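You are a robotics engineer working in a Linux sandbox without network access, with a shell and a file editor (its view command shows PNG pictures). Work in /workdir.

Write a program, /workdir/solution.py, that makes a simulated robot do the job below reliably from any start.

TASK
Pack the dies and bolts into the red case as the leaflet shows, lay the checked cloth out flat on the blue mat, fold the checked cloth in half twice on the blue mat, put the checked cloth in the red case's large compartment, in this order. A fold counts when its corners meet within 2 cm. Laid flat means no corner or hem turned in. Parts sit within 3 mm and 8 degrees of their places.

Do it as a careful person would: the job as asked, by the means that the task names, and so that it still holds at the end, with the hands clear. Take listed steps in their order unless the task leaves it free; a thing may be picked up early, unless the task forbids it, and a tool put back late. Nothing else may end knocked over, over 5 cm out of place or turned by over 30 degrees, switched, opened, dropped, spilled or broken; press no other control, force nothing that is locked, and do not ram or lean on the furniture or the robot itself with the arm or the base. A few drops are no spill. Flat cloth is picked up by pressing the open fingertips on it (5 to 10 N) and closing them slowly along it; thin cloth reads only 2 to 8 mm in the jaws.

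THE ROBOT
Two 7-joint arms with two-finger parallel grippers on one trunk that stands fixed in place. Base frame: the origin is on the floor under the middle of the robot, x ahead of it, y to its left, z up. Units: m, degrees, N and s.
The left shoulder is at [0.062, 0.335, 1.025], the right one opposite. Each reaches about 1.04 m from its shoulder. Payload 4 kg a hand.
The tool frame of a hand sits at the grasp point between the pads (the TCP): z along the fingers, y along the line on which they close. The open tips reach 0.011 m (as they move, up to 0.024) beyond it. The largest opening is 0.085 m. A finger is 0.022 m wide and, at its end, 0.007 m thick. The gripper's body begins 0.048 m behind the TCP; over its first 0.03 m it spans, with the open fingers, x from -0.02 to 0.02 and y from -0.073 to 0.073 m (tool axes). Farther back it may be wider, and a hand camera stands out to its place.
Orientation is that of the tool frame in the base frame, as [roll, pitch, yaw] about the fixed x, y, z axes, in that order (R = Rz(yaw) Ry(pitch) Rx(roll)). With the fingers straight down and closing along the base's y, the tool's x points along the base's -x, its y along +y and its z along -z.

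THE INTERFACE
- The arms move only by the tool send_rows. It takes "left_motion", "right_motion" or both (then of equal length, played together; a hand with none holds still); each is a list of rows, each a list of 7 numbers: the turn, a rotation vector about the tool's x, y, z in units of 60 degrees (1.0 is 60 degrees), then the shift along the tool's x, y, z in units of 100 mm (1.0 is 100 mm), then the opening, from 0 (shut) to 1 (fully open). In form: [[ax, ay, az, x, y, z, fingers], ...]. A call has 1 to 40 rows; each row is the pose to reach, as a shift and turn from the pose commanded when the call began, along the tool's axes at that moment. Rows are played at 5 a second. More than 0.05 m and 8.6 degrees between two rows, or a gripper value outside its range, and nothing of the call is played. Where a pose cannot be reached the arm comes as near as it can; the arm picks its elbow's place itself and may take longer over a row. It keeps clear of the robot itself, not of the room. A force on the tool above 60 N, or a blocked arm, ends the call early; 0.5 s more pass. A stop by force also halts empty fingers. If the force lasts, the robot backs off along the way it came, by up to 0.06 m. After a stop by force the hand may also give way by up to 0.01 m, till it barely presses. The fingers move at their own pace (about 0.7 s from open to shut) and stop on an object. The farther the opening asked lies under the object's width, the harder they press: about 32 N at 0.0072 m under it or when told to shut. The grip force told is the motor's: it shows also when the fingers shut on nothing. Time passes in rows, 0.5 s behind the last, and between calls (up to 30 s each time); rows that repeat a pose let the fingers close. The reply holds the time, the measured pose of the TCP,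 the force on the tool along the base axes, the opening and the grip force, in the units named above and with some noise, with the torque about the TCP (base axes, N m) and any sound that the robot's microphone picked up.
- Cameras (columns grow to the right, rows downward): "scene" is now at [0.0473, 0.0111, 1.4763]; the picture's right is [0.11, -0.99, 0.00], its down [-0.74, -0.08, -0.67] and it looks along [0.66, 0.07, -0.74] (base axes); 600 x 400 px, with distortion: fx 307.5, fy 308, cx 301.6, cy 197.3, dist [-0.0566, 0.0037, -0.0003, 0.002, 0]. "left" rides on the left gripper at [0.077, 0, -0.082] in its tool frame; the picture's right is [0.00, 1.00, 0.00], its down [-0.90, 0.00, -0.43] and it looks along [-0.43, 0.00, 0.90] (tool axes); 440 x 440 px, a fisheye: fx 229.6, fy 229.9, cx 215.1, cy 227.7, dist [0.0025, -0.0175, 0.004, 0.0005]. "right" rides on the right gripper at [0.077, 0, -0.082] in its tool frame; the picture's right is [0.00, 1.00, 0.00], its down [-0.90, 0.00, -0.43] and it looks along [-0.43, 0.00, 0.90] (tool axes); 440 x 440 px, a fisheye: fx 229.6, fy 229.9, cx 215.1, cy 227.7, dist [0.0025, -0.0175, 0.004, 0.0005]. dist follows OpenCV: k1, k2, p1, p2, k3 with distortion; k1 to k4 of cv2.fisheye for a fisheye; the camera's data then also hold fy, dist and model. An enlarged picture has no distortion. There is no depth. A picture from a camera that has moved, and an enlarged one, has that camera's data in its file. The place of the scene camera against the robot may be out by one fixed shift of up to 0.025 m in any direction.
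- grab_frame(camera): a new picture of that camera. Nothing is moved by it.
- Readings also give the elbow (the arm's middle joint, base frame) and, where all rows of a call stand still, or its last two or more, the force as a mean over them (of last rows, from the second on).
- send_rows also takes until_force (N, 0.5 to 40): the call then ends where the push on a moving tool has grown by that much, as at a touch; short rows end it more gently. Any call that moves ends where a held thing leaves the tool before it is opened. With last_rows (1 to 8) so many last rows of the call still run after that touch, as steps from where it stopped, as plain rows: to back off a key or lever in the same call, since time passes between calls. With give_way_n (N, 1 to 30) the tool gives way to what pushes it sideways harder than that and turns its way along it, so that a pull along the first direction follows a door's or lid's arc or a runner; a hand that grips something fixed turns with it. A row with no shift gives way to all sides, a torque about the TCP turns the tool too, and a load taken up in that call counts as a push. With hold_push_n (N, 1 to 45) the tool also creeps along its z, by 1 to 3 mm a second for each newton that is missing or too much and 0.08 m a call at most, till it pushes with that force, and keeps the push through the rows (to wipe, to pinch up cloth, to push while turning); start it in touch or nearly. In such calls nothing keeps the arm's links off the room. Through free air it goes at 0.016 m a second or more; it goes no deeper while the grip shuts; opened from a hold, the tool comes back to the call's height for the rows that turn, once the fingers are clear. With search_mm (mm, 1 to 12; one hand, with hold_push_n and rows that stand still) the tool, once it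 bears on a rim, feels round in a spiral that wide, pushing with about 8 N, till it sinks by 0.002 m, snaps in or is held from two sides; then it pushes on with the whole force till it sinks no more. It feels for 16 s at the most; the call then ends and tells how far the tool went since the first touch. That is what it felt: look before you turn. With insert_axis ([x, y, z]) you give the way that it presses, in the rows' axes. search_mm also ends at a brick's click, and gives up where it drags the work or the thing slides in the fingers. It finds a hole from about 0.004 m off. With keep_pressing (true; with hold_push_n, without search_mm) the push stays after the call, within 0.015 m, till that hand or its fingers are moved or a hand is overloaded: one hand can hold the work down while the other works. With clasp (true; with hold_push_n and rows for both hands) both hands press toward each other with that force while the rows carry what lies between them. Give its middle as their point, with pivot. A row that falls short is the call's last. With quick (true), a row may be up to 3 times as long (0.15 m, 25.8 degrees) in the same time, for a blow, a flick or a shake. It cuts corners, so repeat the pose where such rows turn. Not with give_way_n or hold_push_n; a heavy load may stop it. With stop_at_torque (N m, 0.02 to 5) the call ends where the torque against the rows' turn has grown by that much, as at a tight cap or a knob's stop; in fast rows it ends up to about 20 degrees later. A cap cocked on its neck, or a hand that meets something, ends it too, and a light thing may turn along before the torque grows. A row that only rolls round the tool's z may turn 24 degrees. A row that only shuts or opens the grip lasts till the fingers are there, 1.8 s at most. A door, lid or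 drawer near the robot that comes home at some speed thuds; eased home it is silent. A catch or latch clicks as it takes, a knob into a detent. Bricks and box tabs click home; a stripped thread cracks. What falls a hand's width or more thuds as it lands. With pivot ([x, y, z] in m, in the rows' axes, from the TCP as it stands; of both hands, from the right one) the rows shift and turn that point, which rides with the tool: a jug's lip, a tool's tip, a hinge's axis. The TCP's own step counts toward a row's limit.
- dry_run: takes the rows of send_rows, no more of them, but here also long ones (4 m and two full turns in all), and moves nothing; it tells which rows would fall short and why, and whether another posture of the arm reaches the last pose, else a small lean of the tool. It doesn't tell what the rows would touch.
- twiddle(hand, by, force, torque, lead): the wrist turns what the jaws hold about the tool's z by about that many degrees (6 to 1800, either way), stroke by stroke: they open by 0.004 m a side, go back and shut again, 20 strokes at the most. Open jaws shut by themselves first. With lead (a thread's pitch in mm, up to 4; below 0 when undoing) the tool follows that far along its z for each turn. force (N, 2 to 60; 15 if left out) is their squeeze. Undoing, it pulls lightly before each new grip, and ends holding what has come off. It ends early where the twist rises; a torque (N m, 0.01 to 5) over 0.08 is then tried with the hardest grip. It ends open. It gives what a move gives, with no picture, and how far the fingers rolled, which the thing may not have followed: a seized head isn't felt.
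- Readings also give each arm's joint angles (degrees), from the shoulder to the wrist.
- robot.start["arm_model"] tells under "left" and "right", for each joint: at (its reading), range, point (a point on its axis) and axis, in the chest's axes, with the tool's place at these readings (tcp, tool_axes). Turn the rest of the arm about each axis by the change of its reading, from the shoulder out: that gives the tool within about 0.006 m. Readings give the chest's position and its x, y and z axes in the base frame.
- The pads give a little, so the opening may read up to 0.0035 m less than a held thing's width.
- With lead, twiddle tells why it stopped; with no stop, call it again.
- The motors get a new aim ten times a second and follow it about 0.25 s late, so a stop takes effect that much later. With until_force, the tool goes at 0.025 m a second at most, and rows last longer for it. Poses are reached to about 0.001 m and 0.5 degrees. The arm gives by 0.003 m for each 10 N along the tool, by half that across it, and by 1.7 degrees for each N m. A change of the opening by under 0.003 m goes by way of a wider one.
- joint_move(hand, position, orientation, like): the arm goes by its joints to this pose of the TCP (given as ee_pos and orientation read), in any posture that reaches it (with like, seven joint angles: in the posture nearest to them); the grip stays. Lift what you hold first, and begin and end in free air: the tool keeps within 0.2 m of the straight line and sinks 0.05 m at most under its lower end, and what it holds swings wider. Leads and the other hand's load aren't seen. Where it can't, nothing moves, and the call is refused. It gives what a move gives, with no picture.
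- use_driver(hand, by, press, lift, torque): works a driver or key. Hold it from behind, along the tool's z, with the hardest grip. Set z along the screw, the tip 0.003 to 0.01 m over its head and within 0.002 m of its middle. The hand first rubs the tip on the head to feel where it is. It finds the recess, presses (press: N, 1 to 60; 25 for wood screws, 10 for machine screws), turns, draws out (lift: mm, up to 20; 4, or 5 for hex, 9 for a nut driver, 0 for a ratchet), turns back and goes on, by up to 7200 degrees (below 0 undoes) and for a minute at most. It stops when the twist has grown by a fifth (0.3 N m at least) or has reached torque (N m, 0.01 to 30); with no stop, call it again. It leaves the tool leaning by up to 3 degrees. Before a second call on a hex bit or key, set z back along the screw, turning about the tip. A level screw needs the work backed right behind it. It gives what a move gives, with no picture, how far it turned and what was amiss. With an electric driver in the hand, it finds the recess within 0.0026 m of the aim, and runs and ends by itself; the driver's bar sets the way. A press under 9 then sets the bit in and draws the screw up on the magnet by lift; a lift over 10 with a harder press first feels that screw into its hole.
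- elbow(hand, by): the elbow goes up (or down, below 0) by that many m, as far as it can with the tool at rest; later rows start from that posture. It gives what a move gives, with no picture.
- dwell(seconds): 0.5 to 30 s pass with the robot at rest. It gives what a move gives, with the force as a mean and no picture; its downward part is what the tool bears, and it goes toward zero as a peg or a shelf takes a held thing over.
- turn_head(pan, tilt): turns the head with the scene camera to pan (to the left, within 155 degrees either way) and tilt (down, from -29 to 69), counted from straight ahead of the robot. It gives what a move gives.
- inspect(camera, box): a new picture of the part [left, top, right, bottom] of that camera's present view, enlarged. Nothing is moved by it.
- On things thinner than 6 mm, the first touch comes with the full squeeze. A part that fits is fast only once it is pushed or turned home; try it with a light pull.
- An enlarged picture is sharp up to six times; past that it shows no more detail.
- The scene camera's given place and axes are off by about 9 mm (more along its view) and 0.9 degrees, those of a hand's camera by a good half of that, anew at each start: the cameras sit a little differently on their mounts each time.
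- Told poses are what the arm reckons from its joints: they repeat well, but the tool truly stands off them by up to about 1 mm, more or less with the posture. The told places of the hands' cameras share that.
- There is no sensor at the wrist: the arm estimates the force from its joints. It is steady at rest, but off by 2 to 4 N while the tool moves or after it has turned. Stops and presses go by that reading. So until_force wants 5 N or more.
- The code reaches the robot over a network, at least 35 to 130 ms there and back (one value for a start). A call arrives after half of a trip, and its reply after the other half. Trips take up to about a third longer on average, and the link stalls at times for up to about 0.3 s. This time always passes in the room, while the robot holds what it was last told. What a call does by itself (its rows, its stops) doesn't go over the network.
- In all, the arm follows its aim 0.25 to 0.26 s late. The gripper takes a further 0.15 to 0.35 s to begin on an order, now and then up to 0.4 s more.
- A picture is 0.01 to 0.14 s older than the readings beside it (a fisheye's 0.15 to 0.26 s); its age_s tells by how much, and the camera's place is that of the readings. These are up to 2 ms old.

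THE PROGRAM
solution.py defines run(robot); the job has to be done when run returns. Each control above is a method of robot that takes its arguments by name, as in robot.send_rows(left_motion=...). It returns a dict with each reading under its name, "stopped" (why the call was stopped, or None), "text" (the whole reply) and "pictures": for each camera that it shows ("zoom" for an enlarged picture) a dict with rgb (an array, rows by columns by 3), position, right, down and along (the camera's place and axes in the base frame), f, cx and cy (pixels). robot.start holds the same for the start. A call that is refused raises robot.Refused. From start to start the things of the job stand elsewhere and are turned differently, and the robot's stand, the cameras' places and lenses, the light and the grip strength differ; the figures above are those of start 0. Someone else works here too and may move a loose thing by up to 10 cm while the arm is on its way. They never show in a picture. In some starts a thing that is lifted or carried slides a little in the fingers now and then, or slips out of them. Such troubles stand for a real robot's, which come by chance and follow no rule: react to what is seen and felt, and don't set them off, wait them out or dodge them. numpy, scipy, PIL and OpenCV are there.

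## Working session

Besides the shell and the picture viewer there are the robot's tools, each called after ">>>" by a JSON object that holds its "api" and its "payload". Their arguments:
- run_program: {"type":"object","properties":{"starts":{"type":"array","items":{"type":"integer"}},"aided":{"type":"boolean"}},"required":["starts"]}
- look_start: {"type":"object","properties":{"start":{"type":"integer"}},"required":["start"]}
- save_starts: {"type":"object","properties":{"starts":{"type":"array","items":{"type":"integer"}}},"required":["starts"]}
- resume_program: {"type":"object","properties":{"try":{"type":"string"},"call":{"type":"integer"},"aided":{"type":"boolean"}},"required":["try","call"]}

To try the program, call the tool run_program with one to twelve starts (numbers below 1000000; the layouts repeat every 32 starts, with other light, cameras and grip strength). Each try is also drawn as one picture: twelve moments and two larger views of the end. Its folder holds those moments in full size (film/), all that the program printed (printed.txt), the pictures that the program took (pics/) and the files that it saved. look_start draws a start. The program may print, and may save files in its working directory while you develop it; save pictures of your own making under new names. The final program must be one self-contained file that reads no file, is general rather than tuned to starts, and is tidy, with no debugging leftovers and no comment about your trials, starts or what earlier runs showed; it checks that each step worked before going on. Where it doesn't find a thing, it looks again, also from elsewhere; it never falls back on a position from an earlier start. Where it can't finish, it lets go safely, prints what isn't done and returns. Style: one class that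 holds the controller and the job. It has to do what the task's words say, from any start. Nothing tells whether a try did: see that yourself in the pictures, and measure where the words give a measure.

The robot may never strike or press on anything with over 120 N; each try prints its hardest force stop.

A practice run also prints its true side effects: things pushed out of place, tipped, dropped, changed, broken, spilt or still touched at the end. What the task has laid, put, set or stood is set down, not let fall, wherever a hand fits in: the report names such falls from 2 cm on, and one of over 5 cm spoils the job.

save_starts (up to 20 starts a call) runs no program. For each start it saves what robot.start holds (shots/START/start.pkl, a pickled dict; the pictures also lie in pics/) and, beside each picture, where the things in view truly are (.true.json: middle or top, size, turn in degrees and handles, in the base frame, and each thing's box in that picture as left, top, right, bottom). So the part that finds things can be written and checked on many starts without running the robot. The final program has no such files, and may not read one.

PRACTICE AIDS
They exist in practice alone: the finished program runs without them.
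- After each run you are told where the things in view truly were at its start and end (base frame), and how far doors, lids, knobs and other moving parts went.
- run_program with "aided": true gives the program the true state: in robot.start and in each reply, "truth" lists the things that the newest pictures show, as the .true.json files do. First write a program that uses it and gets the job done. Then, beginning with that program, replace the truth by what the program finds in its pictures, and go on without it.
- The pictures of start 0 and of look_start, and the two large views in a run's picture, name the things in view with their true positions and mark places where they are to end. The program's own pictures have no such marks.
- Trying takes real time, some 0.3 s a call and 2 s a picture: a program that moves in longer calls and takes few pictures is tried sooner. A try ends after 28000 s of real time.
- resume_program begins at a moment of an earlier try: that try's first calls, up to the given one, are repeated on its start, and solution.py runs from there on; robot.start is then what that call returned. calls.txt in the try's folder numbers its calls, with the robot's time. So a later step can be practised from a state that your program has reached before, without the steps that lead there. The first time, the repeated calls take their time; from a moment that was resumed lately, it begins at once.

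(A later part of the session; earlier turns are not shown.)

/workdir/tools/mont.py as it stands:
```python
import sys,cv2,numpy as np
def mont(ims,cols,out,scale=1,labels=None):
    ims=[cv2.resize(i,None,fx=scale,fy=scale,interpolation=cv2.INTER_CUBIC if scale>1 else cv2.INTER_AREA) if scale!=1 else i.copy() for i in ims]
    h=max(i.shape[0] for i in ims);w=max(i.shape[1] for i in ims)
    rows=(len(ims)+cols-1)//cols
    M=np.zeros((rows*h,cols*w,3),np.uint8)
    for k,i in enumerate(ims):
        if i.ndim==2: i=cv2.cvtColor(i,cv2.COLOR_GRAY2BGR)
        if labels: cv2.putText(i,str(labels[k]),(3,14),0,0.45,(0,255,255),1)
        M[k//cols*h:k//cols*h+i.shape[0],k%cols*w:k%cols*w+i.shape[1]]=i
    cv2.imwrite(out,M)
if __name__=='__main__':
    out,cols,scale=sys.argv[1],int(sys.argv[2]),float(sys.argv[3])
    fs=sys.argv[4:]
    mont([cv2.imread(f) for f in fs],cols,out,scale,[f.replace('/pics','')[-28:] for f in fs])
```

View /workdir/view/a.png

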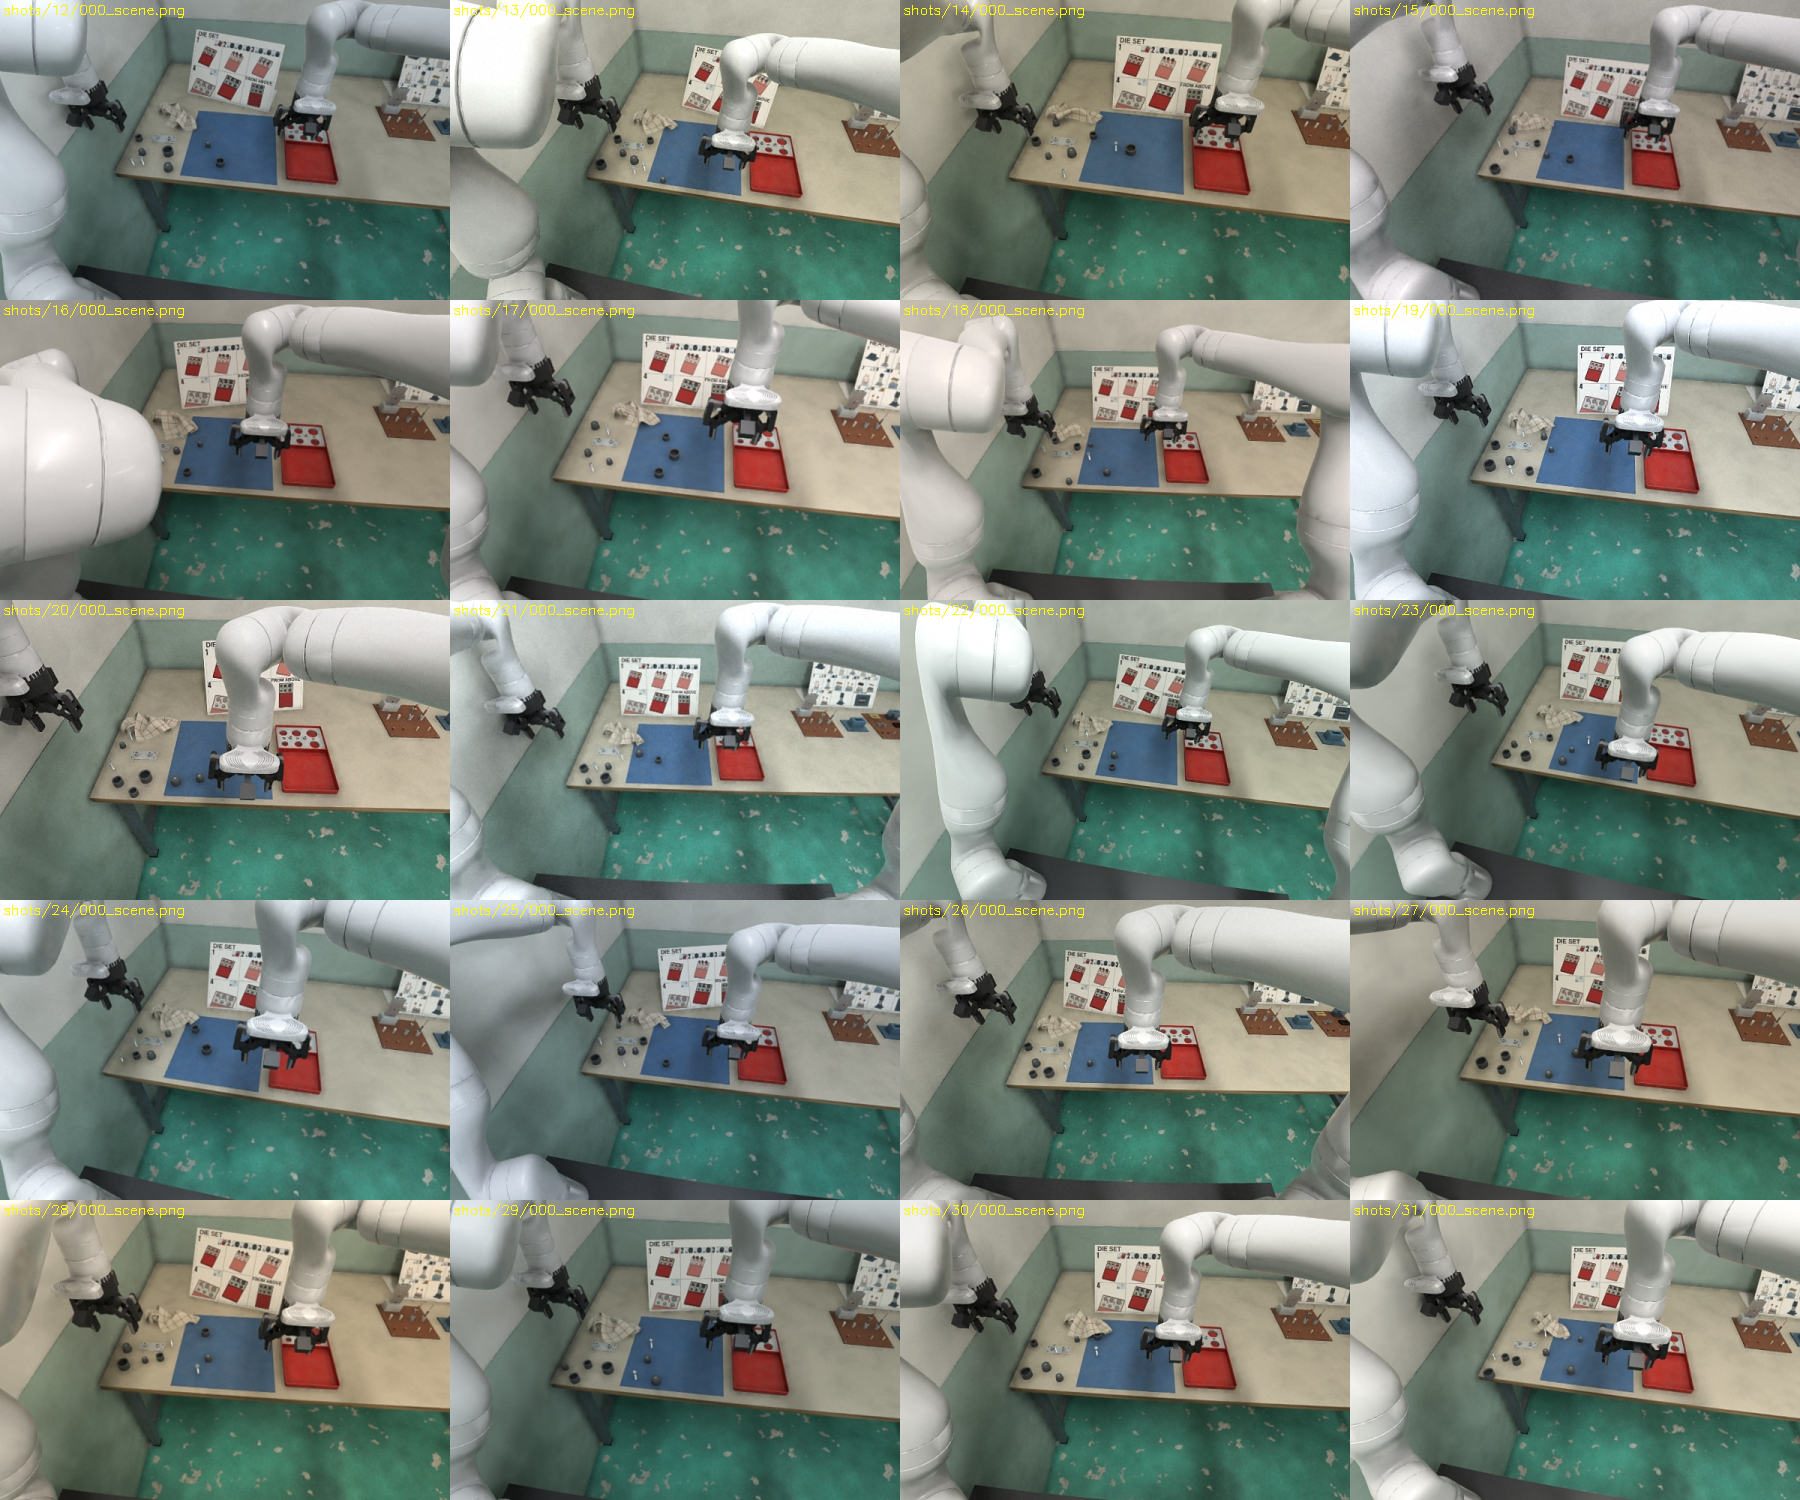

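```bash
cd /workdir; cat > tools/tab2.py <<'E'
import json,pickle,glob,numpy as np
names=set()
for s in range(32):
    T={}
    for c in ['scene','left','right']:
        for t in json.load(open(f'shots/{s}/pics/000_{c}.true.json'))['things']:
            T[(t['name'],tuple(t.get('centre',t.get('top'))))]=t
            if t['name'] not in names:
                names.add(t['name']); print(s,t)
    d=pickle.load(open(f'shots/{s}/start.pkl','rb'))
    print(s,d['left_ee_pos'],d['left_orientation'],d['left_joint angles'],d['right_ee_pos'],d['right_joint angles'],d['pictures']['scene']['f'],d['pictures']['left']['f'],d['pictures']['scene']['position'])
E
python3 tools/tab2.py
cat > solution.py <<'E'
import numpy as np, cv2, time
from scipy.spatial.transform import Rotation as Rot

def run(robot):
    print([m for m in dir(robot) if not m.startswith('_')])
    print(robot.start.get('truth'))
    r = robot.send_rows(right_motion=[[0,0,0,0.1*k,-0.4*k,0,1] for k in range(1,11)])
    print(r['text']); print(r.keys(), r['pictures'].keys())
    r = robot.grab_frame(camera='scene')
    print(r['text'])
    for box in ([240,75,375,170],[248,78,310,125],[305,78,370,125],[248,120,310,167],[305,120,370,167],[365,165,450,265],[160,150,280,250]):
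        r = robot.inspect(camera='scene', box=box)
        print(r['text'][-600:], {k:(v.shape if k=='rgb' else v) for k,v in r['pictures']['zoom'].items()})
E
```

```text
0 {'name': 'small socket die', 'centre': [0.655, 0.152, 0.753], 'size': [0.03, 0.03, 0.022], 'yaw': -171.0, 'tilt': 0, 'foot_top_z': [0.742, 0.764], 'box': [273, 210, 283, 222]}
0 {'name': 'small spigot die', 'centre': [0.769, 0.407, 0.751], 'size': [0.024, 0.024, 0.022], 'yaw': -178.0, 'tilt': 0, 'foot_top_z': [0.74, 0.762], 'box': [206, 183, 213, 191]}
0 {'name': 'medium socket die', 'centre': [0.614, 0.371, 0.752], 'size': [0.035, 0.035, 0.024], 'yaw': 76.0, 'tilt': 0, 'foot_top_z': [0.74, 0.764], 'box': [199, 214, 212, 228]}
0 {'name': 'medium spigot die', 'centre': [0.58, 0.109, 0.754], 'size': [0.029, 0.029, 0.024], 'yaw': -173.0, 'tilt': 0, 'foot_top_z': [0.742, 0.766], 'box': [283, 231, 293, 243]}
0 {'name': 'large socket die', 'centre': [0.651, 0.44, 0.753], 'size': [0.042, 0.042, 0.027], 'yaw': 52.0, 'tilt': 0, 'foot_top_z': [0.74, 0.767], 'box': [181, 204, 196, 218]}
0 {'name': 'large spigot die', 'centre': [0.711, 0.267, 0.753], 'size': [0.036, 0.036, 0.027], 'yaw': -32.0, 'tilt': 0, 'foot_top_z': [0.74, 0.767], 'box': [240, 195, 251, 207]}
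0 {'name': 'die bolt', 'centre': [0.615, 0.31, 0.761], 'size': [0.013, 0.013, 0.043], 'yaw': -170.0, 'tilt': 0, 'foot_top_z': [0.74, 0.783], 'box': [221, 215, 227, 226]}
0 {'name': 'checked cloth', 'centre': [0.848, 0.345, 0.755], 'corners': [[0.854, 0.205, 0.745], [0.894, 0.272, 0.748], [0.844, 0.443, 0.744], [0.753, 0.369, 0.742]], 'top_z': 0.795, 'own_corners': [[0.811, 0.43, 0.741], [0.884, 0.404, 0.746], [0.824, 0.227, 0.743], [0.753, 0.369, 0.742]], 'lies_open': 0.31, 'box': [205, 157, 271, 192]}
0 {'name': 'blue mat', 'top': [0.697, 0.06, 0.742], 'size': [0.356, 0.366], 'yaw': -90.0}
0 {'name': "red case's large compartment", 'top': [0.629, -0.245, 0.744], 'size': [0.176, 0.174], 'yaw': -90.0}
0 [0.5143, 0.3587, 1.0622] [-179.9, 0.1, 179.9] [19.3, 21.6, 34.9, 79.8, -12.4, 82.4, -164.7] [0.4505, -0.0914, 1.0843] [16.1, 21.9, -23.5, 74.1, 8.5, 85.7, 141.2] 307.5 229.6 [0.0473 0.0111 1.4763]
1 [0.357, 0.5048, 1.0795] [180.0, 0.0, 180.0] [-8.4, 4.5, 24.5, 96.0, -1.9, 79.9, -146.8] [0.3708, 0.0646, 0.9793] [52.7, 29.1, 1.7, 80.1, -0.9, 70.8, 129.1] 322.4 229.6 [0.0041 0.0783 1.4699]
2 {'name': 'red die case', 'centre': [0.692, -0.245, 0.752], 'size': [0.186, 0.31, 0.024], 'yaw': -90.0, 'tilt': 0, 'foot_top_z': [0.74, 0.764], 'box': [388, 176, 461, 265]}
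2 [0.4679, 0.4179, 1.0084] [-180.0, 0.1, 180.0] [32.5, 25.8, 66.0, 95.1, -24.4, 75.1, -142.1] [0.5353, -0.0903, 1.0098] [9.9, 35.8, -32.1, 68.4, 18.5, 80.6, 140.0] 307.2 229.6 [0.0454 0.016  1.4747]
3 [0.4528, -0.08, 1.0295] [-179.9, 0.1, -180.0] [47.2, 37.0, 2.4, 57.0, -1.4, 85.9, 134.8] [0.4232, -0.549, 1.0838] [-8.9, 16.2, 30.8, 82.2, -8.3, 83.8, -140.4] 322.4 229.6 [ 0.0373 -0.0603  1.487 ]
4 [0.5, 0.345, 1.0232] [180.0, 0.2, 179.9] [34.3, 24.7, 54.4, 88.7, -20.4, 77.0, -157.7] [0.3758, -0.0095, 1.0688] [44.6, 19.3, -0.9, 78.7, 0.3, 82.0, 134.5] 320.3 229.6 [0.0484 0.0063 1.4773]
5 {'name': 'leaflet', 'centre': [0.756, -0.761, 0.873], 'size': [0.42, 0.193, 0.265], 'yaw': -123.0, 'tilt': 0, 'foot_top_z': [0.74, 1.005], 'box': [303, 42, 413, 126]}
5 [0.3762, -0.013, 1.0346] [-180.0, 0.0, 180.0] [49.2, 22.3, 3.1, 80.6, -1.2, 77.1, 133.9] [0.4547, -0.5994, 1.0497] [-15.1, 24.8, 30.9, 76.7, -12.6, 81.9, -134.6] 278.3 229.6 [ 0.0256 -0.0511  1.4671]
6 [0.5239, 0.3426, 1.0047] [180.0, 0.0, 179.9] [-22.7, 26.7, -32.4, 84.1, 14.5, 73.5, 169.0] [0.4514, -0.0884, 1.0493] [16.6, 22.9, -22.8, 79.1, 8.8, 79.8, 140.6] 302.8 229.6 [0.0487 0.0081 1.4778]
7 [0.4905, 0.3907, 1.0478] [-180.0, 0.0, 179.9] [21.7, 20.3, 42.9, 86.1, -13.9, 79.1, -157.9] [0.3751, -0.0282, 1.0303] [40.3, 18.7, -4.6, 86.9, 1.5, 74.5, 134.9] 264.5 229.6 [0.0456 0.0129 1.4743]
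8 [0.5036, 0.3738, 1.0768] [180.0, 0.0, -180.0] [29.8, 23.7, 55.2, 79.7, -19.3, 86.4, -155.7] [0.4396, -0.1339, 1.067] [0.9, 20.2, -37.9, 82.4, 12.4, 81.6, 141.1] 306.6 229.6 [0.0482 0.0116 1.4776]
9 [0.4619, 0.2863, 1.0432] [-180.0, 0.0, 180.0] [-24.0, 18.2, -40.8, 90.0, 12.1, 76.3, 161.8] [0.4473, -0.1093, 1.0538] [6.6, 22.6, -34.6, 80.9, 12.8, 80.4, 138.7] 271.5 229.6 [0.0478 0.0079 1.4766]
10 [0.4864, 0.4223, 1.0831] [180.0, 0.0, 179.9] [7.8, 17.9, 28.8, 79.9, -8.6, 84.4, -159.2] [0.4525, -0.0812, 1.0721] [20.0, 22.6, -19.1, 74.7, 7.3, 83.9, 141.5] 270.9 229.6 [0.0465 0.0167 1.4763]
11 [0.4603, 0.3735, 1.0687] [-180.0, 0.0, 180.0] [41.7, 20.5, 68.1, 89.2, -19.1, 83.3, -152.6] [0.3748, -0.035, 1.025] [37.8, 18.3, -7.4, 88.6, 2.7, 73.2, 134.5] 343.0 229.6 [0.0479 0.0056 1.4765]
12 [0.4733, 0.4113, 1.0076] [179.9, 0.0, 179.8] [33.4, 26.9, 66.8, 94.4, -25.4, 75.6, -142.3] [0.5268, -0.1335, 0.9911] [0.1, 34.8, -39.9, 76.7, 22.0, 76.2, 139.9] 318.2 229.6 [0.0459 0.0128 1.4747]
13 [0.4386, 0.3208, 1.0852] [-180.0, 0.1, -180.0] [60.1, 21.9, 84.3, 90.8, -21.9, 87.1, -155.1] [0.4591, -0.0246, 0.9815] [31.8, 29.6, -9.0, 79.4, 4.7, 71.3, 138.8] 304.1 229.6 [0.0453 0.0179 1.475 ]
14 [0.4894, 0.3841, 0.9863] [-180.0, -0.1, 179.8] [21.3, 22.8, 40.9, 94.2, -15.8, 69.0, -156.7] [0.5238, -0.1469, 1.015] [0.3, 31.8, -36.7, 75.5, 18.8, 78.5, 143.5] 336.5 229.6 [0.0459 0.0143 1.4749]
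15 [0.4968, 0.3824, 1.0813] [180.0, 0.0, 180.0] [8.5, 18.0, 22.2, 79.3, -6.7, 84.1, -166.6] [0.5286, -0.1257, 1.0185] [4.4, 33.0, -34.2, 72.1, 18.1, 80.2, 142.6] 281.7 229.6 [0.0455 0.016  1.4749]
16 [0.3384, 0.3118, 0.9801] [180.0, 0.1, 180.0] [-107.1, -33.4, -74.3, 117.5, -33.3, 75.3, -134.8] [0.4577, -0.0437, 1.0049] [28.1, 27.2, -12.0, 79.2, 5.7, 74.2, 139.6] 321.2 229.6 [0.0469 0.0107 1.4758]
17 [0.4948, 0.3747, 1.0608] [180.0, 0.0, 179.9] [34.8, 25.2, 63.2, 84.0, -22.4, 84.4, -151.7] [0.4514, -0.0862, 1.0781] [16.7, 22.5, -23.4, 74.4, 8.7, 84.8, 140.7] 336.1 229.6 [0.0465 0.0118 1.4754]
18 [0.5115, 0.3224, 1.0395] [-180.0, 0.0, 179.9] [40.4, 28.8, 64.0, 84.4, -25.9, 82.8, -156.1] [0.5354, -0.0941, 1.0128] [10.5, 35.1, -30.0, 68.3, 16.9, 80.8, 141.4] 266.2 229.6 [0.0484 0.0048 1.4772]
19 [0.5109, 0.4002, 1.0186] [180.0, 0.0, -180.0] [26.5, 28.0, 55.9, 86.1, -23.4, 78.4, -149.0] [0.4568, -0.0516, 1.0177] [26.6, 26.1, -13.3, 78.7, 6.1, 75.8, 140.0] 326.6 229.6 [0.0471 0.0141 1.4767]
20 [0.4715, 0.413, 1.0854] [-180.0, 0.0, 180.0] [23.8, 18.1, 50.1, 83.2, -13.9, 85.1, -154.0] [0.3759, -0.0141, 1.0173] [43.2, 20.4, -2.4, 86.7, 0.9, 72.9, 134.3] 344.9 229.6 [0.0477 0.003  1.476 ]
21 [0.4683, 0.4166, 1.0545] [180.0, -0.1, -180.0] [13.1, 16.4, 34.2, 87.9, -9.3, 78.6, -158.2] [0.4508, -0.0903, 1.0447] [17.4, 22.5, -21.1, 80.1, 8.1, 78.8, 141.4] 278.9 229.6 [0.048  0.0033 1.4765]
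22 [0.5042, 0.3729, 1.0794] [179.9, 0.1, 179.9] [36.2, 28.2, 69.4, 79.5, -26.3, 89.7, -149.1] [0.5358, -0.0905, 0.9972] [9.5, 36.3, -32.4, 70.0, 19.0, 78.7, 139.5] 269.9 229.6 [0.0471 0.0155 1.4768]
23 [0.4529, 0.37, 1.0779] [179.8, 0.1, -179.9] [37.7, 15.6, 57.8, 89.0, -13.2, 82.6, -159.2] [0.3757, -0.0343, 1.0101] [38.2, 19.0, -6.6, 90.4, 2.3, 70.6, 134.7] 296.3 229.6 [0.0436 0.0201 1.4734]
24 [0.5169, 0.3979, 1.0647] [180.0, 0.1, 179.9] [20.3, 24.3, 45.5, 78.3, -17.1, 84.4, -155.7] [0.3758, -0.0184, 1.0851] [44.8, 18.0, 0.5, 77.5, -0.1, 84.3, 135.6] 320.3 229.6 [0.0462 0.0204 1.4769]
25 [0.5184, 0.3182, 1.0254] [-180.0, 0.0, 179.9] [-25.4, 27.2, -42.2, 82.3, 18.3, 77.5, 162.5] [0.4555, -0.0625, 0.9912] [20.1, 27.2, -21.7, 83.4, 10.3, 71.3, 137.0] 290.4 229.6 [0.0451 0.0153 1.4742]
26 [0.4966, 0.372, 1.0836] [179.9, 0.0, 180.0] [16.1, 18.4, 31.3, 79.5, -9.4, 84.7, -165.3] [0.3743, -0.0416, 1.0529] [37.3, 16.7, -6.9, 85.5, 2.1, 77.9, 135.6] 283.2 229.6 [0.0475 0.0032 1.476 ]
27 [0.4618, 0.2864, 1.0337] [-179.9, 0.1, -179.9] [-22.7, 18.0, -38.5, 91.5, 11.4, 74.3, 162.4] [0.3733, -0.0432, 1.0511] [36.7, 16.6, -7.7, 86.0, 2.2, 77.5, 135.5] 320.7 229.6 [0.0465 0.0131 1.4757]
28 [0.4492, 0.3054, 1.074] [-179.9, 0.0, 179.9] [56.8, 20.6, 75.5, 90.6, -20.2, 84.5, -160.2] [0.4488, -0.1013, 1.0402] [8.8, 23.5, -32.6, 81.9, 12.7, 78.3, 138.2] 342.1 229.6 [0.0472 0.0087 1.4759]
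29 [0.5308, 0.3502, 1.0352] [-180.0, 0.0, -180.0] [31.3, 29.3, 55.9, 80.8, -24.1, 82.4, -155.7] [0.4502, -0.0889, 1.0521] [17.8, 22.4, -20.9, 78.9, 7.9, 80.1, 141.4] 336.6 229.6 [0.0478 0.0101 1.4768]
30 [0.4765, 0.3996, 1.0554] [179.9, -0.1, 180.0] [34.4, 23.9, 65.7, 87.6, -21.8, 82.7, -147.7] [0.4559, -0.0582, 1.0037] [21.2, 26.9, -20.7, 81.2, 9.6, 73.6, 137.5] 323.5 229.6 [0.0476 0.0079 1.4763]
31 [0.4677, 0.4178, 1.0636] [179.9, 0.1, 179.9] [23.6, 18.2, 49.9, 87.2, -14.0, 81.0, -153.0] [0.3736, -0.0416, 1.0792] [37.6, 16.1, -6.7, 81.5, 1.9, 82.6, 135.8] 307.2 229.6 [0.0471 0.0148 1.4767]
```

>>> {"api": "run_program", "payload": {"starts": [0], "aided": true}}

```text
start 0: the program ran to its end; ended at 5 s after 9 calls; force stops 0; side effects: none; picture: runs/003_start0/film.png
truly, at the start (base frame, m): small socket die middle [0.655, 0.152, 0.753], turned -171.0 degrees; small spigot die middle [0.769, 0.407, 0.751], turned -178.0 degrees; medium socket die middle [0.614, 0.371, 0.752], turned 76.0 degrees; medium spigot die middle [0.58, 0.109, 0.754], turned -173.0 degrees; large socket die middle [0.651, 0.44, 0.753], turned 52.0 degrees; large spigot die middle [0.711, 0.267, 0.753], turned -32.0 degrees; die bolt middle [0.615, 0.31, 0.761], turned -170.0 degrees; die bolt middle [0.56, 0.465, 0.761], turned -113.0 degrees; checked cloth middle [0.848, 0.345, 0.755], its own corners [[0.811, 0.43, 0.741], [0.884, 0.404, 0.746], [0.824, 0.227, 0.743], [0.753, 0.369, 0.742]], 31% lying open; blue mat top [0.697, 0.06, 0.742], turned -90.0 degrees; red case's large compartment top [0.629, -0.245, 0.744], turned -90.0 degrees
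truly, at the end (base frame, m): small socket die middle [0.655, 0.152, 0.753], turned -171.0 degrees; small spigot die middle [0.769, 0.407, 0.751], turned -178.0 degrees; medium socket die middle [0.614, 0.371, 0.752], turned 76.0 degrees; medium spigot die middle [0.58, 0.109, 0.754], turned -173.0 degrees; large socket die middle [0.651, 0.44, 0.753], turned 52.0 degrees; large spigot die middle [0.711, 0.267, 0.753], turned -32.0 degrees; die bolt middle [0.615, 0.31, 0.761], turned -170.0 degrees; die bolt middle [0.56, 0.465, 0.761], turned -113.0 degrees; checked cloth middle [0.848, 0.345, 0.755], its own corners [[0.811, 0.43, 0.741], [0.884, 0.404, 0.746], [0.824, 0.227, 0.743], [0.753, 0.369, 0.742]], 31% lying open; blue mat top [0.697, 0.06, 0.742], turned -90.0 degrees; red case's large compartment top [0.629, -0.245, 0.744], turned -90.0 degrees
', 'left_gripper_width', 'left_grasp_force', 'left_joint angles', 'left_elbow', 'right_ee_pos', 'right_orientation', 'right_ft_force', 'right_wrist_torque', 'right_gripper_width', 'right_grasp_force', 'right_joint angles', 'right_elbow', "right joints allow a turn about the tool's z of", 'chest position', 'chest axes', 'head pan, tilt', 'truth', 'pictures']) dict_keys([])
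taken
4.11 times; it has an f, cx and cy of its own {'position': array([0.0473, 0.0111, 1.4763]), 'right': array([ 0.1068, -0.9943,  0.    ]), 'down': array([-0.7404, -0.0796, -0.6674]), 'along': array([ 0.6636,  0.0713, -0.7447]), 'f': 1264.6, 'cx': 276.0, 'cy': 507.8, 'age_s': 0.096, 'rgb': (396, 600, 3)}
8.24 times; it has an f, cx and cy of its own {'position': array([0.0473, 0.0111, 1.4763]), 'right': array([ 0.1069, -0.9943,  0.    ]), 'down': array([-0.7404, -0.0796, -0.6674]), 'along': array([ 0.6636,  0.0713, -0.7447]), 'f': 2534.0, 'cx': 489.2, 'cy': 992.3, 'age_s': 0.079, 'rgb': (396, 600, 3)}
8.26 times; it has an f, cx and cy of its own {'position': array([0.0473, 0.0111, 1.4763]), 'right': array([ 0.1069, -0.9943,  0.    ]), 'down': array([-0.7404, -0.0796, -0.6674]), 'along': array([ 0.6636,  0.0713, -0.7447]), 'f': 2538.8, 'cx': 1.4, 'cy': 993.4, 'age_s': 0.072, 'rgb': (396, 600, 3)}
8.37 times; it has an f, cx and cy of its own {'position': array([0.0473, 0.0111, 1.4763]), 'right': array([ 0.1069, -0.9943,  0.    ]), 'down': array([-0.7404, -0.0796, -0.6674]), 'along': array([ 0.6636,  0.0714, -0.7447]), 'f': 2573.0, 'cx': 490.5, 'cy': 649.0, 'age_s': 0.089, 'rgb': (396, 600, 3)}
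8.37 times; it has an f, cx and cy of its own {'position': array([0.0473, 0.0111, 1.4763]), 'right': array([ 0.1069, -0.9943,  0.    ]), 'down': array([-0.7404, -0.0796, -0.6674]), 'along': array([ 0.6636,  0.0714, -0.7447]), 'f': 2573.0, 'cx': -1.5, 'cy': 649.0, 'age_s': 0.072, 'rgb': (396, 600, 3)}
3.91 times; it has an f, cx and cy of its own {'position': array([0.0473, 0.0111, 1.4763]), 'right': array([ 0.1069, -0.9943,  0.    ]), 'down': array([-0.7404, -0.0796, -0.6674]), 'along': array([ 0.6636,  0.0714, -0.7447]), 'f': 1202.1, 'cx': -118.1, 'cy': 127.6, 'age_s': 0.088, 'rgb': (396, 600, 3)}
3.90 times; it has an f, cx and cy of its own {'position': array([0.0473, 0.0111, 1.4763]), 'right': array([ 0.1069, -0.9943,  0.    ]), 'down': array([-0.7404, -0.0796, -0.6674]), 'along': array([ 0.6636,  0.0714, -0.7447]), 'f': 1199.9, 'cx': 623.3, 'cy': 186.9, 'age_s': 0.072, 'rgb': (396, 600, 3)}
```

```bash
cd /workdir; ls -R runs/003_start0; head -c 6000 runs/003_start0/printed.txt; cat runs/003_start0/calls.txt; python3 tools/mont.py view/a.png 3 1 runs/003_start0/pics/*zoom*.png
```

```text
runs/003_start0:
calls.txt
film
film.png
pics
printed.txt
solution.py

runs/003_start0/film:
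00_0s.png
01_0s.png
02_0s.png
03_4s.png
04_4s.png
05_4s.png
06_4s.png
07_4s.png
08_4s.png
09_5s.png
10_5s.png
11_5s.png

runs/003_start0/pics:
000_left.json
000_left.png
000_right.json
000_right.png
000_scene.json
000_scene.png
002_scene.json
002_scene.png
003_zoom.json
003_zoom.png
004_zoom.json
004_zoom.png
005_zoom.json
005_zoom.png
006_zoom.json
006_zoom.png
007_zoom.json
007_zoom.png
008_zoom.json
008_zoom.png
009_zoom.json
009_zoom.png
['Refused', 'start']
[{'name': 'small socket die', 'centre': [0.655, 0.152, 0.753], 'size': [0.03, 0.03, 0.022], 'yaw': -171.0, 'tilt': 0, 'foot_top_z': [0.742, 0.764]}, {'name': 'small spigot die', 'centre': [0.769, 0.407, 0.751], 'size': [0.024, 0.024, 0.022], 'yaw': -178.0, 'tilt': 0, 'foot_top_z': [0.74, 0.762]}, {'name': 'medium socket die', 'centre': [0.614, 0.371, 0.752], 'size': [0.035, 0.035, 0.024], 'yaw': 76.0, 'tilt': 0, 'foot_top_z': [0.74, 0.764]}, {'name': 'medium spigot die', 'centre': [0.58, 0.109, 0.754], 'size': [0.029, 0.029, 0.024], 'yaw': -173.0, 'tilt': 0, 'foot_top_z': [0.742, 0.766]}, {'name': 'large socket die', 'centre': [0.651, 0.44, 0.753], 'size': [0.042, 0.042, 0.027], 'yaw': 52.0, 'tilt': 0, 'foot_top_z': [0.74, 0.767]}, {'name': 'large spigot die', 'centre': [0.711, 0.267, 0.753], 'size': [0.036, 0.036, 0.027], 'yaw': -32.0, 'tilt': 0, 'foot_top_z': [0.74, 0.767]}, {'name': 'die bolt', 'centre': [0.615, 0.31, 0.761], 'size': [0.013, 0.013, 0.043], 'yaw': -170.0, 'tilt': 0, 'foot_top_z': [0.74, 0.783]}, {'name': 'die bolt', 'centre': [0.56, 0.465, 0.761], 'size': [0.013, 0.013, 0.043], 'yaw': -113.0, 'tilt': 0, 'foot_top_z': [0.74, 0.783]}, {'name': 'checked cloth', 'centre': [0.848, 0.345, 0.755], 'corners': [[0.854, 0.205, 0.745], [0.894, 0.272, 0.748], [0.844, 0.443, 0.744], [0.753, 0.369, 0.742]],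 'top_z': 0.795, 'own_corners': [[0.811, 0.43, 0.741], [0.884, 0.404, 0.746], [0.824, 0.227, 0.743], [0.753, 0.369, 0.742]], 'lies_open': 0.31}, {'name': 'blue mat', 'top': [0.697, 0.06, 0.742], 'size': [0.356, 0.366], 'yaw': -90.0}, {'name': "red case's large compartment", 'top': [0.629, -0.245, 0.744], 'size': [0.176, 0.174], 'yaw': -90.0}]
clock: 4.1
left_ee_pos: [0.5144, 0.3585, 1.0621]
left_orientation: [-179.9, 0.1, 179.9]
left_ft_force: [-1.3, 1.3, 0.0]
left_wrist_torque: [-0.14, -0.18, 0.01]
left_gripper_width: 0.0851
left_grasp_force: 0.1
left_joint angles: [19.3, 21.7, 34.8, 79.7, -12.4, 82.4, -164.6]
left_elbow: [0.2119, 0.2838, 1.4138]
right_ee_pos: [0.3497, -0.4913, 1.0839]
right_orientation: [179.9, 0.0, 179.8]
right_ft_force: [1.9, -0.8, -1.7]
right_wrist_torque: [0.01, 0.38, 0.01]
right_gripper_width: 0.0851
right_grasp_force: 0.0
right_joint angles: [-91.8, 32.1, -99.8, 95.0, 31.4, 90.9, 170.7]
right_elbow: [0.04, -0.5479, 1.385]
right joints allow a turn about the tool's z of: [360.0, -30.0]
chest position: [-0.0, -0.0001, 1.0247]
chest axes: [[1.0, -0.0001, 0.0], [0.0001, 1.0, 0.0], [0.0, 0.0, 1.0]]
head pan, tilt: [6.1, 48.1]
dict_keys(['stopped', 'text', 'clock', 'left_ee_pos', 'left_orientation', 'left_ft_force', 'left_wrist_torque', 'left_gripper_width', 'left_grasp_force', 'left_joint angles', 'left_elbow', 'right_ee_pos', 'right_orientation', 'right_ft_force', 'right_wrist_torque', 'right_gripper_width', 'right_grasp_force', 'right_joint angles', 'right_elbow', "right joints allow a turn about the tool's z of", 'chest position', 'chest axes', 'head pan, tilt', 'truth', 'pictures']) dict_keys([])
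taken
4.11 times; it has an f, cx and cy of its own {'position': array([0.0473, 0.0111, 1.4763]), 'right': array([ 0.1068, -0.9943,  0.    ]), 'down': array([-0.7404, -0.0796, -0.6674]), 'along': array([ 0.6636,  0.0713, -0.7447]), 'f': 1264.6, 'cx': 276.0, 'cy': 507.8, 'age_s': 0.096, 'rgb': (396, 600, 3)}
8.24 times; it has an f, cx and cy of its own {'position': array([0.0473, 0.0111, 1.4763]), 'right': array([ 0.1069, -0.9943,  0.    ]), 'down': array([-0.7404, -0.0796, -0.6674]), 'along': array([ 0.6636,  0.0713, -0.7447]), 'f': 2534.0, 'cx': 489.2, 'cy': 992.3, 'age_s': 0.079, 'rgb': (396, 600, 3)}
8.26 times; it has an f, cx and cy of its own {'position': array([0.0473, 0.0111, 1.4763]), 'right': array([ 0.1069, -0.9943,  0.    ]), 'down': array([-0.7404, -0.0796, -0.6674]), 'along': array([ 0.6636,  0.0713, -0.7447]), 'f': 2538.8, 'cx': 1.4, 'cy': 993.4, 'age_s': 0.072, 'rgb': (396, 600, 3)}
8.37 times; it has an f, cx and cy of its own {'position': array([0.0473, 0.0111, 1.4763]), 'right': array([ 0.1069, -0.9943,  0.    ]), 'down': array([-0.7404, -0.0796, -0.6674]), 'along': array([ 0.6636,  0.0714, -0.7447]), 'f': 2573.0, 'cx': 490.5, 'cy': 649.0, 'age_s': 0.089, 'rgb': (396, 600, 3)}
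8.37 times; it has an f, cx and cy of its own {'position': array([0.0473, 0.0111, 1.4763]), 'right': array([ 0.1069, -0.9943,  0.    ]), 'down': array([-0.7404, -0.0796, -0.6674]), 'along': array([ 0.6636,  0.0714, -0.7447]), 'f': 2573.0, 'cx': -1.5, 'cy': 649.0, 'age_s': 0.072, 'rgb': (396, 600, 3)}
3.91 times; it has an f, cx and cy of its own {'position': array([0.0473, 0.0111, 1.4763]), 'right': array([ 0.1069, -0.9943,  0.    ]), 'down': array([-0.7404, -0.0796, -0.6674]), 'along': array([ 0.6636,  0.0714, -0.7447]), 'f': 1202.1, 'cx': -118.1, 'cy': 127.6, 'age_s': 0.088, 'rgb': (396, 600, 3)}
3.90 times; it has an f, cx and cy of its own {'position': array([0.0473, 0.0111, 1.4763]), 'right': array([ 0.1069, -0.9943,  0.    ]), 'down': array([-0.7404, -0.0796, -0.6674]), 'along': array([ 0.6636,  0.0714, -0.7447]), 'f': 1199.9, 'cx': 623.3, 'cy': 186.9, 'age_s': 0.072, 'rgb': (396, 600, 3)}
1 4.1 s send_rows
2 4.2 s grab_frame
3 4.2 s inspect
4 4.3 s inspect
5 4.3 s inspect
6 4.4 s inspect
7 4.4 s inspect
8 4.5 s inspect
9 4.5 s inspect
```

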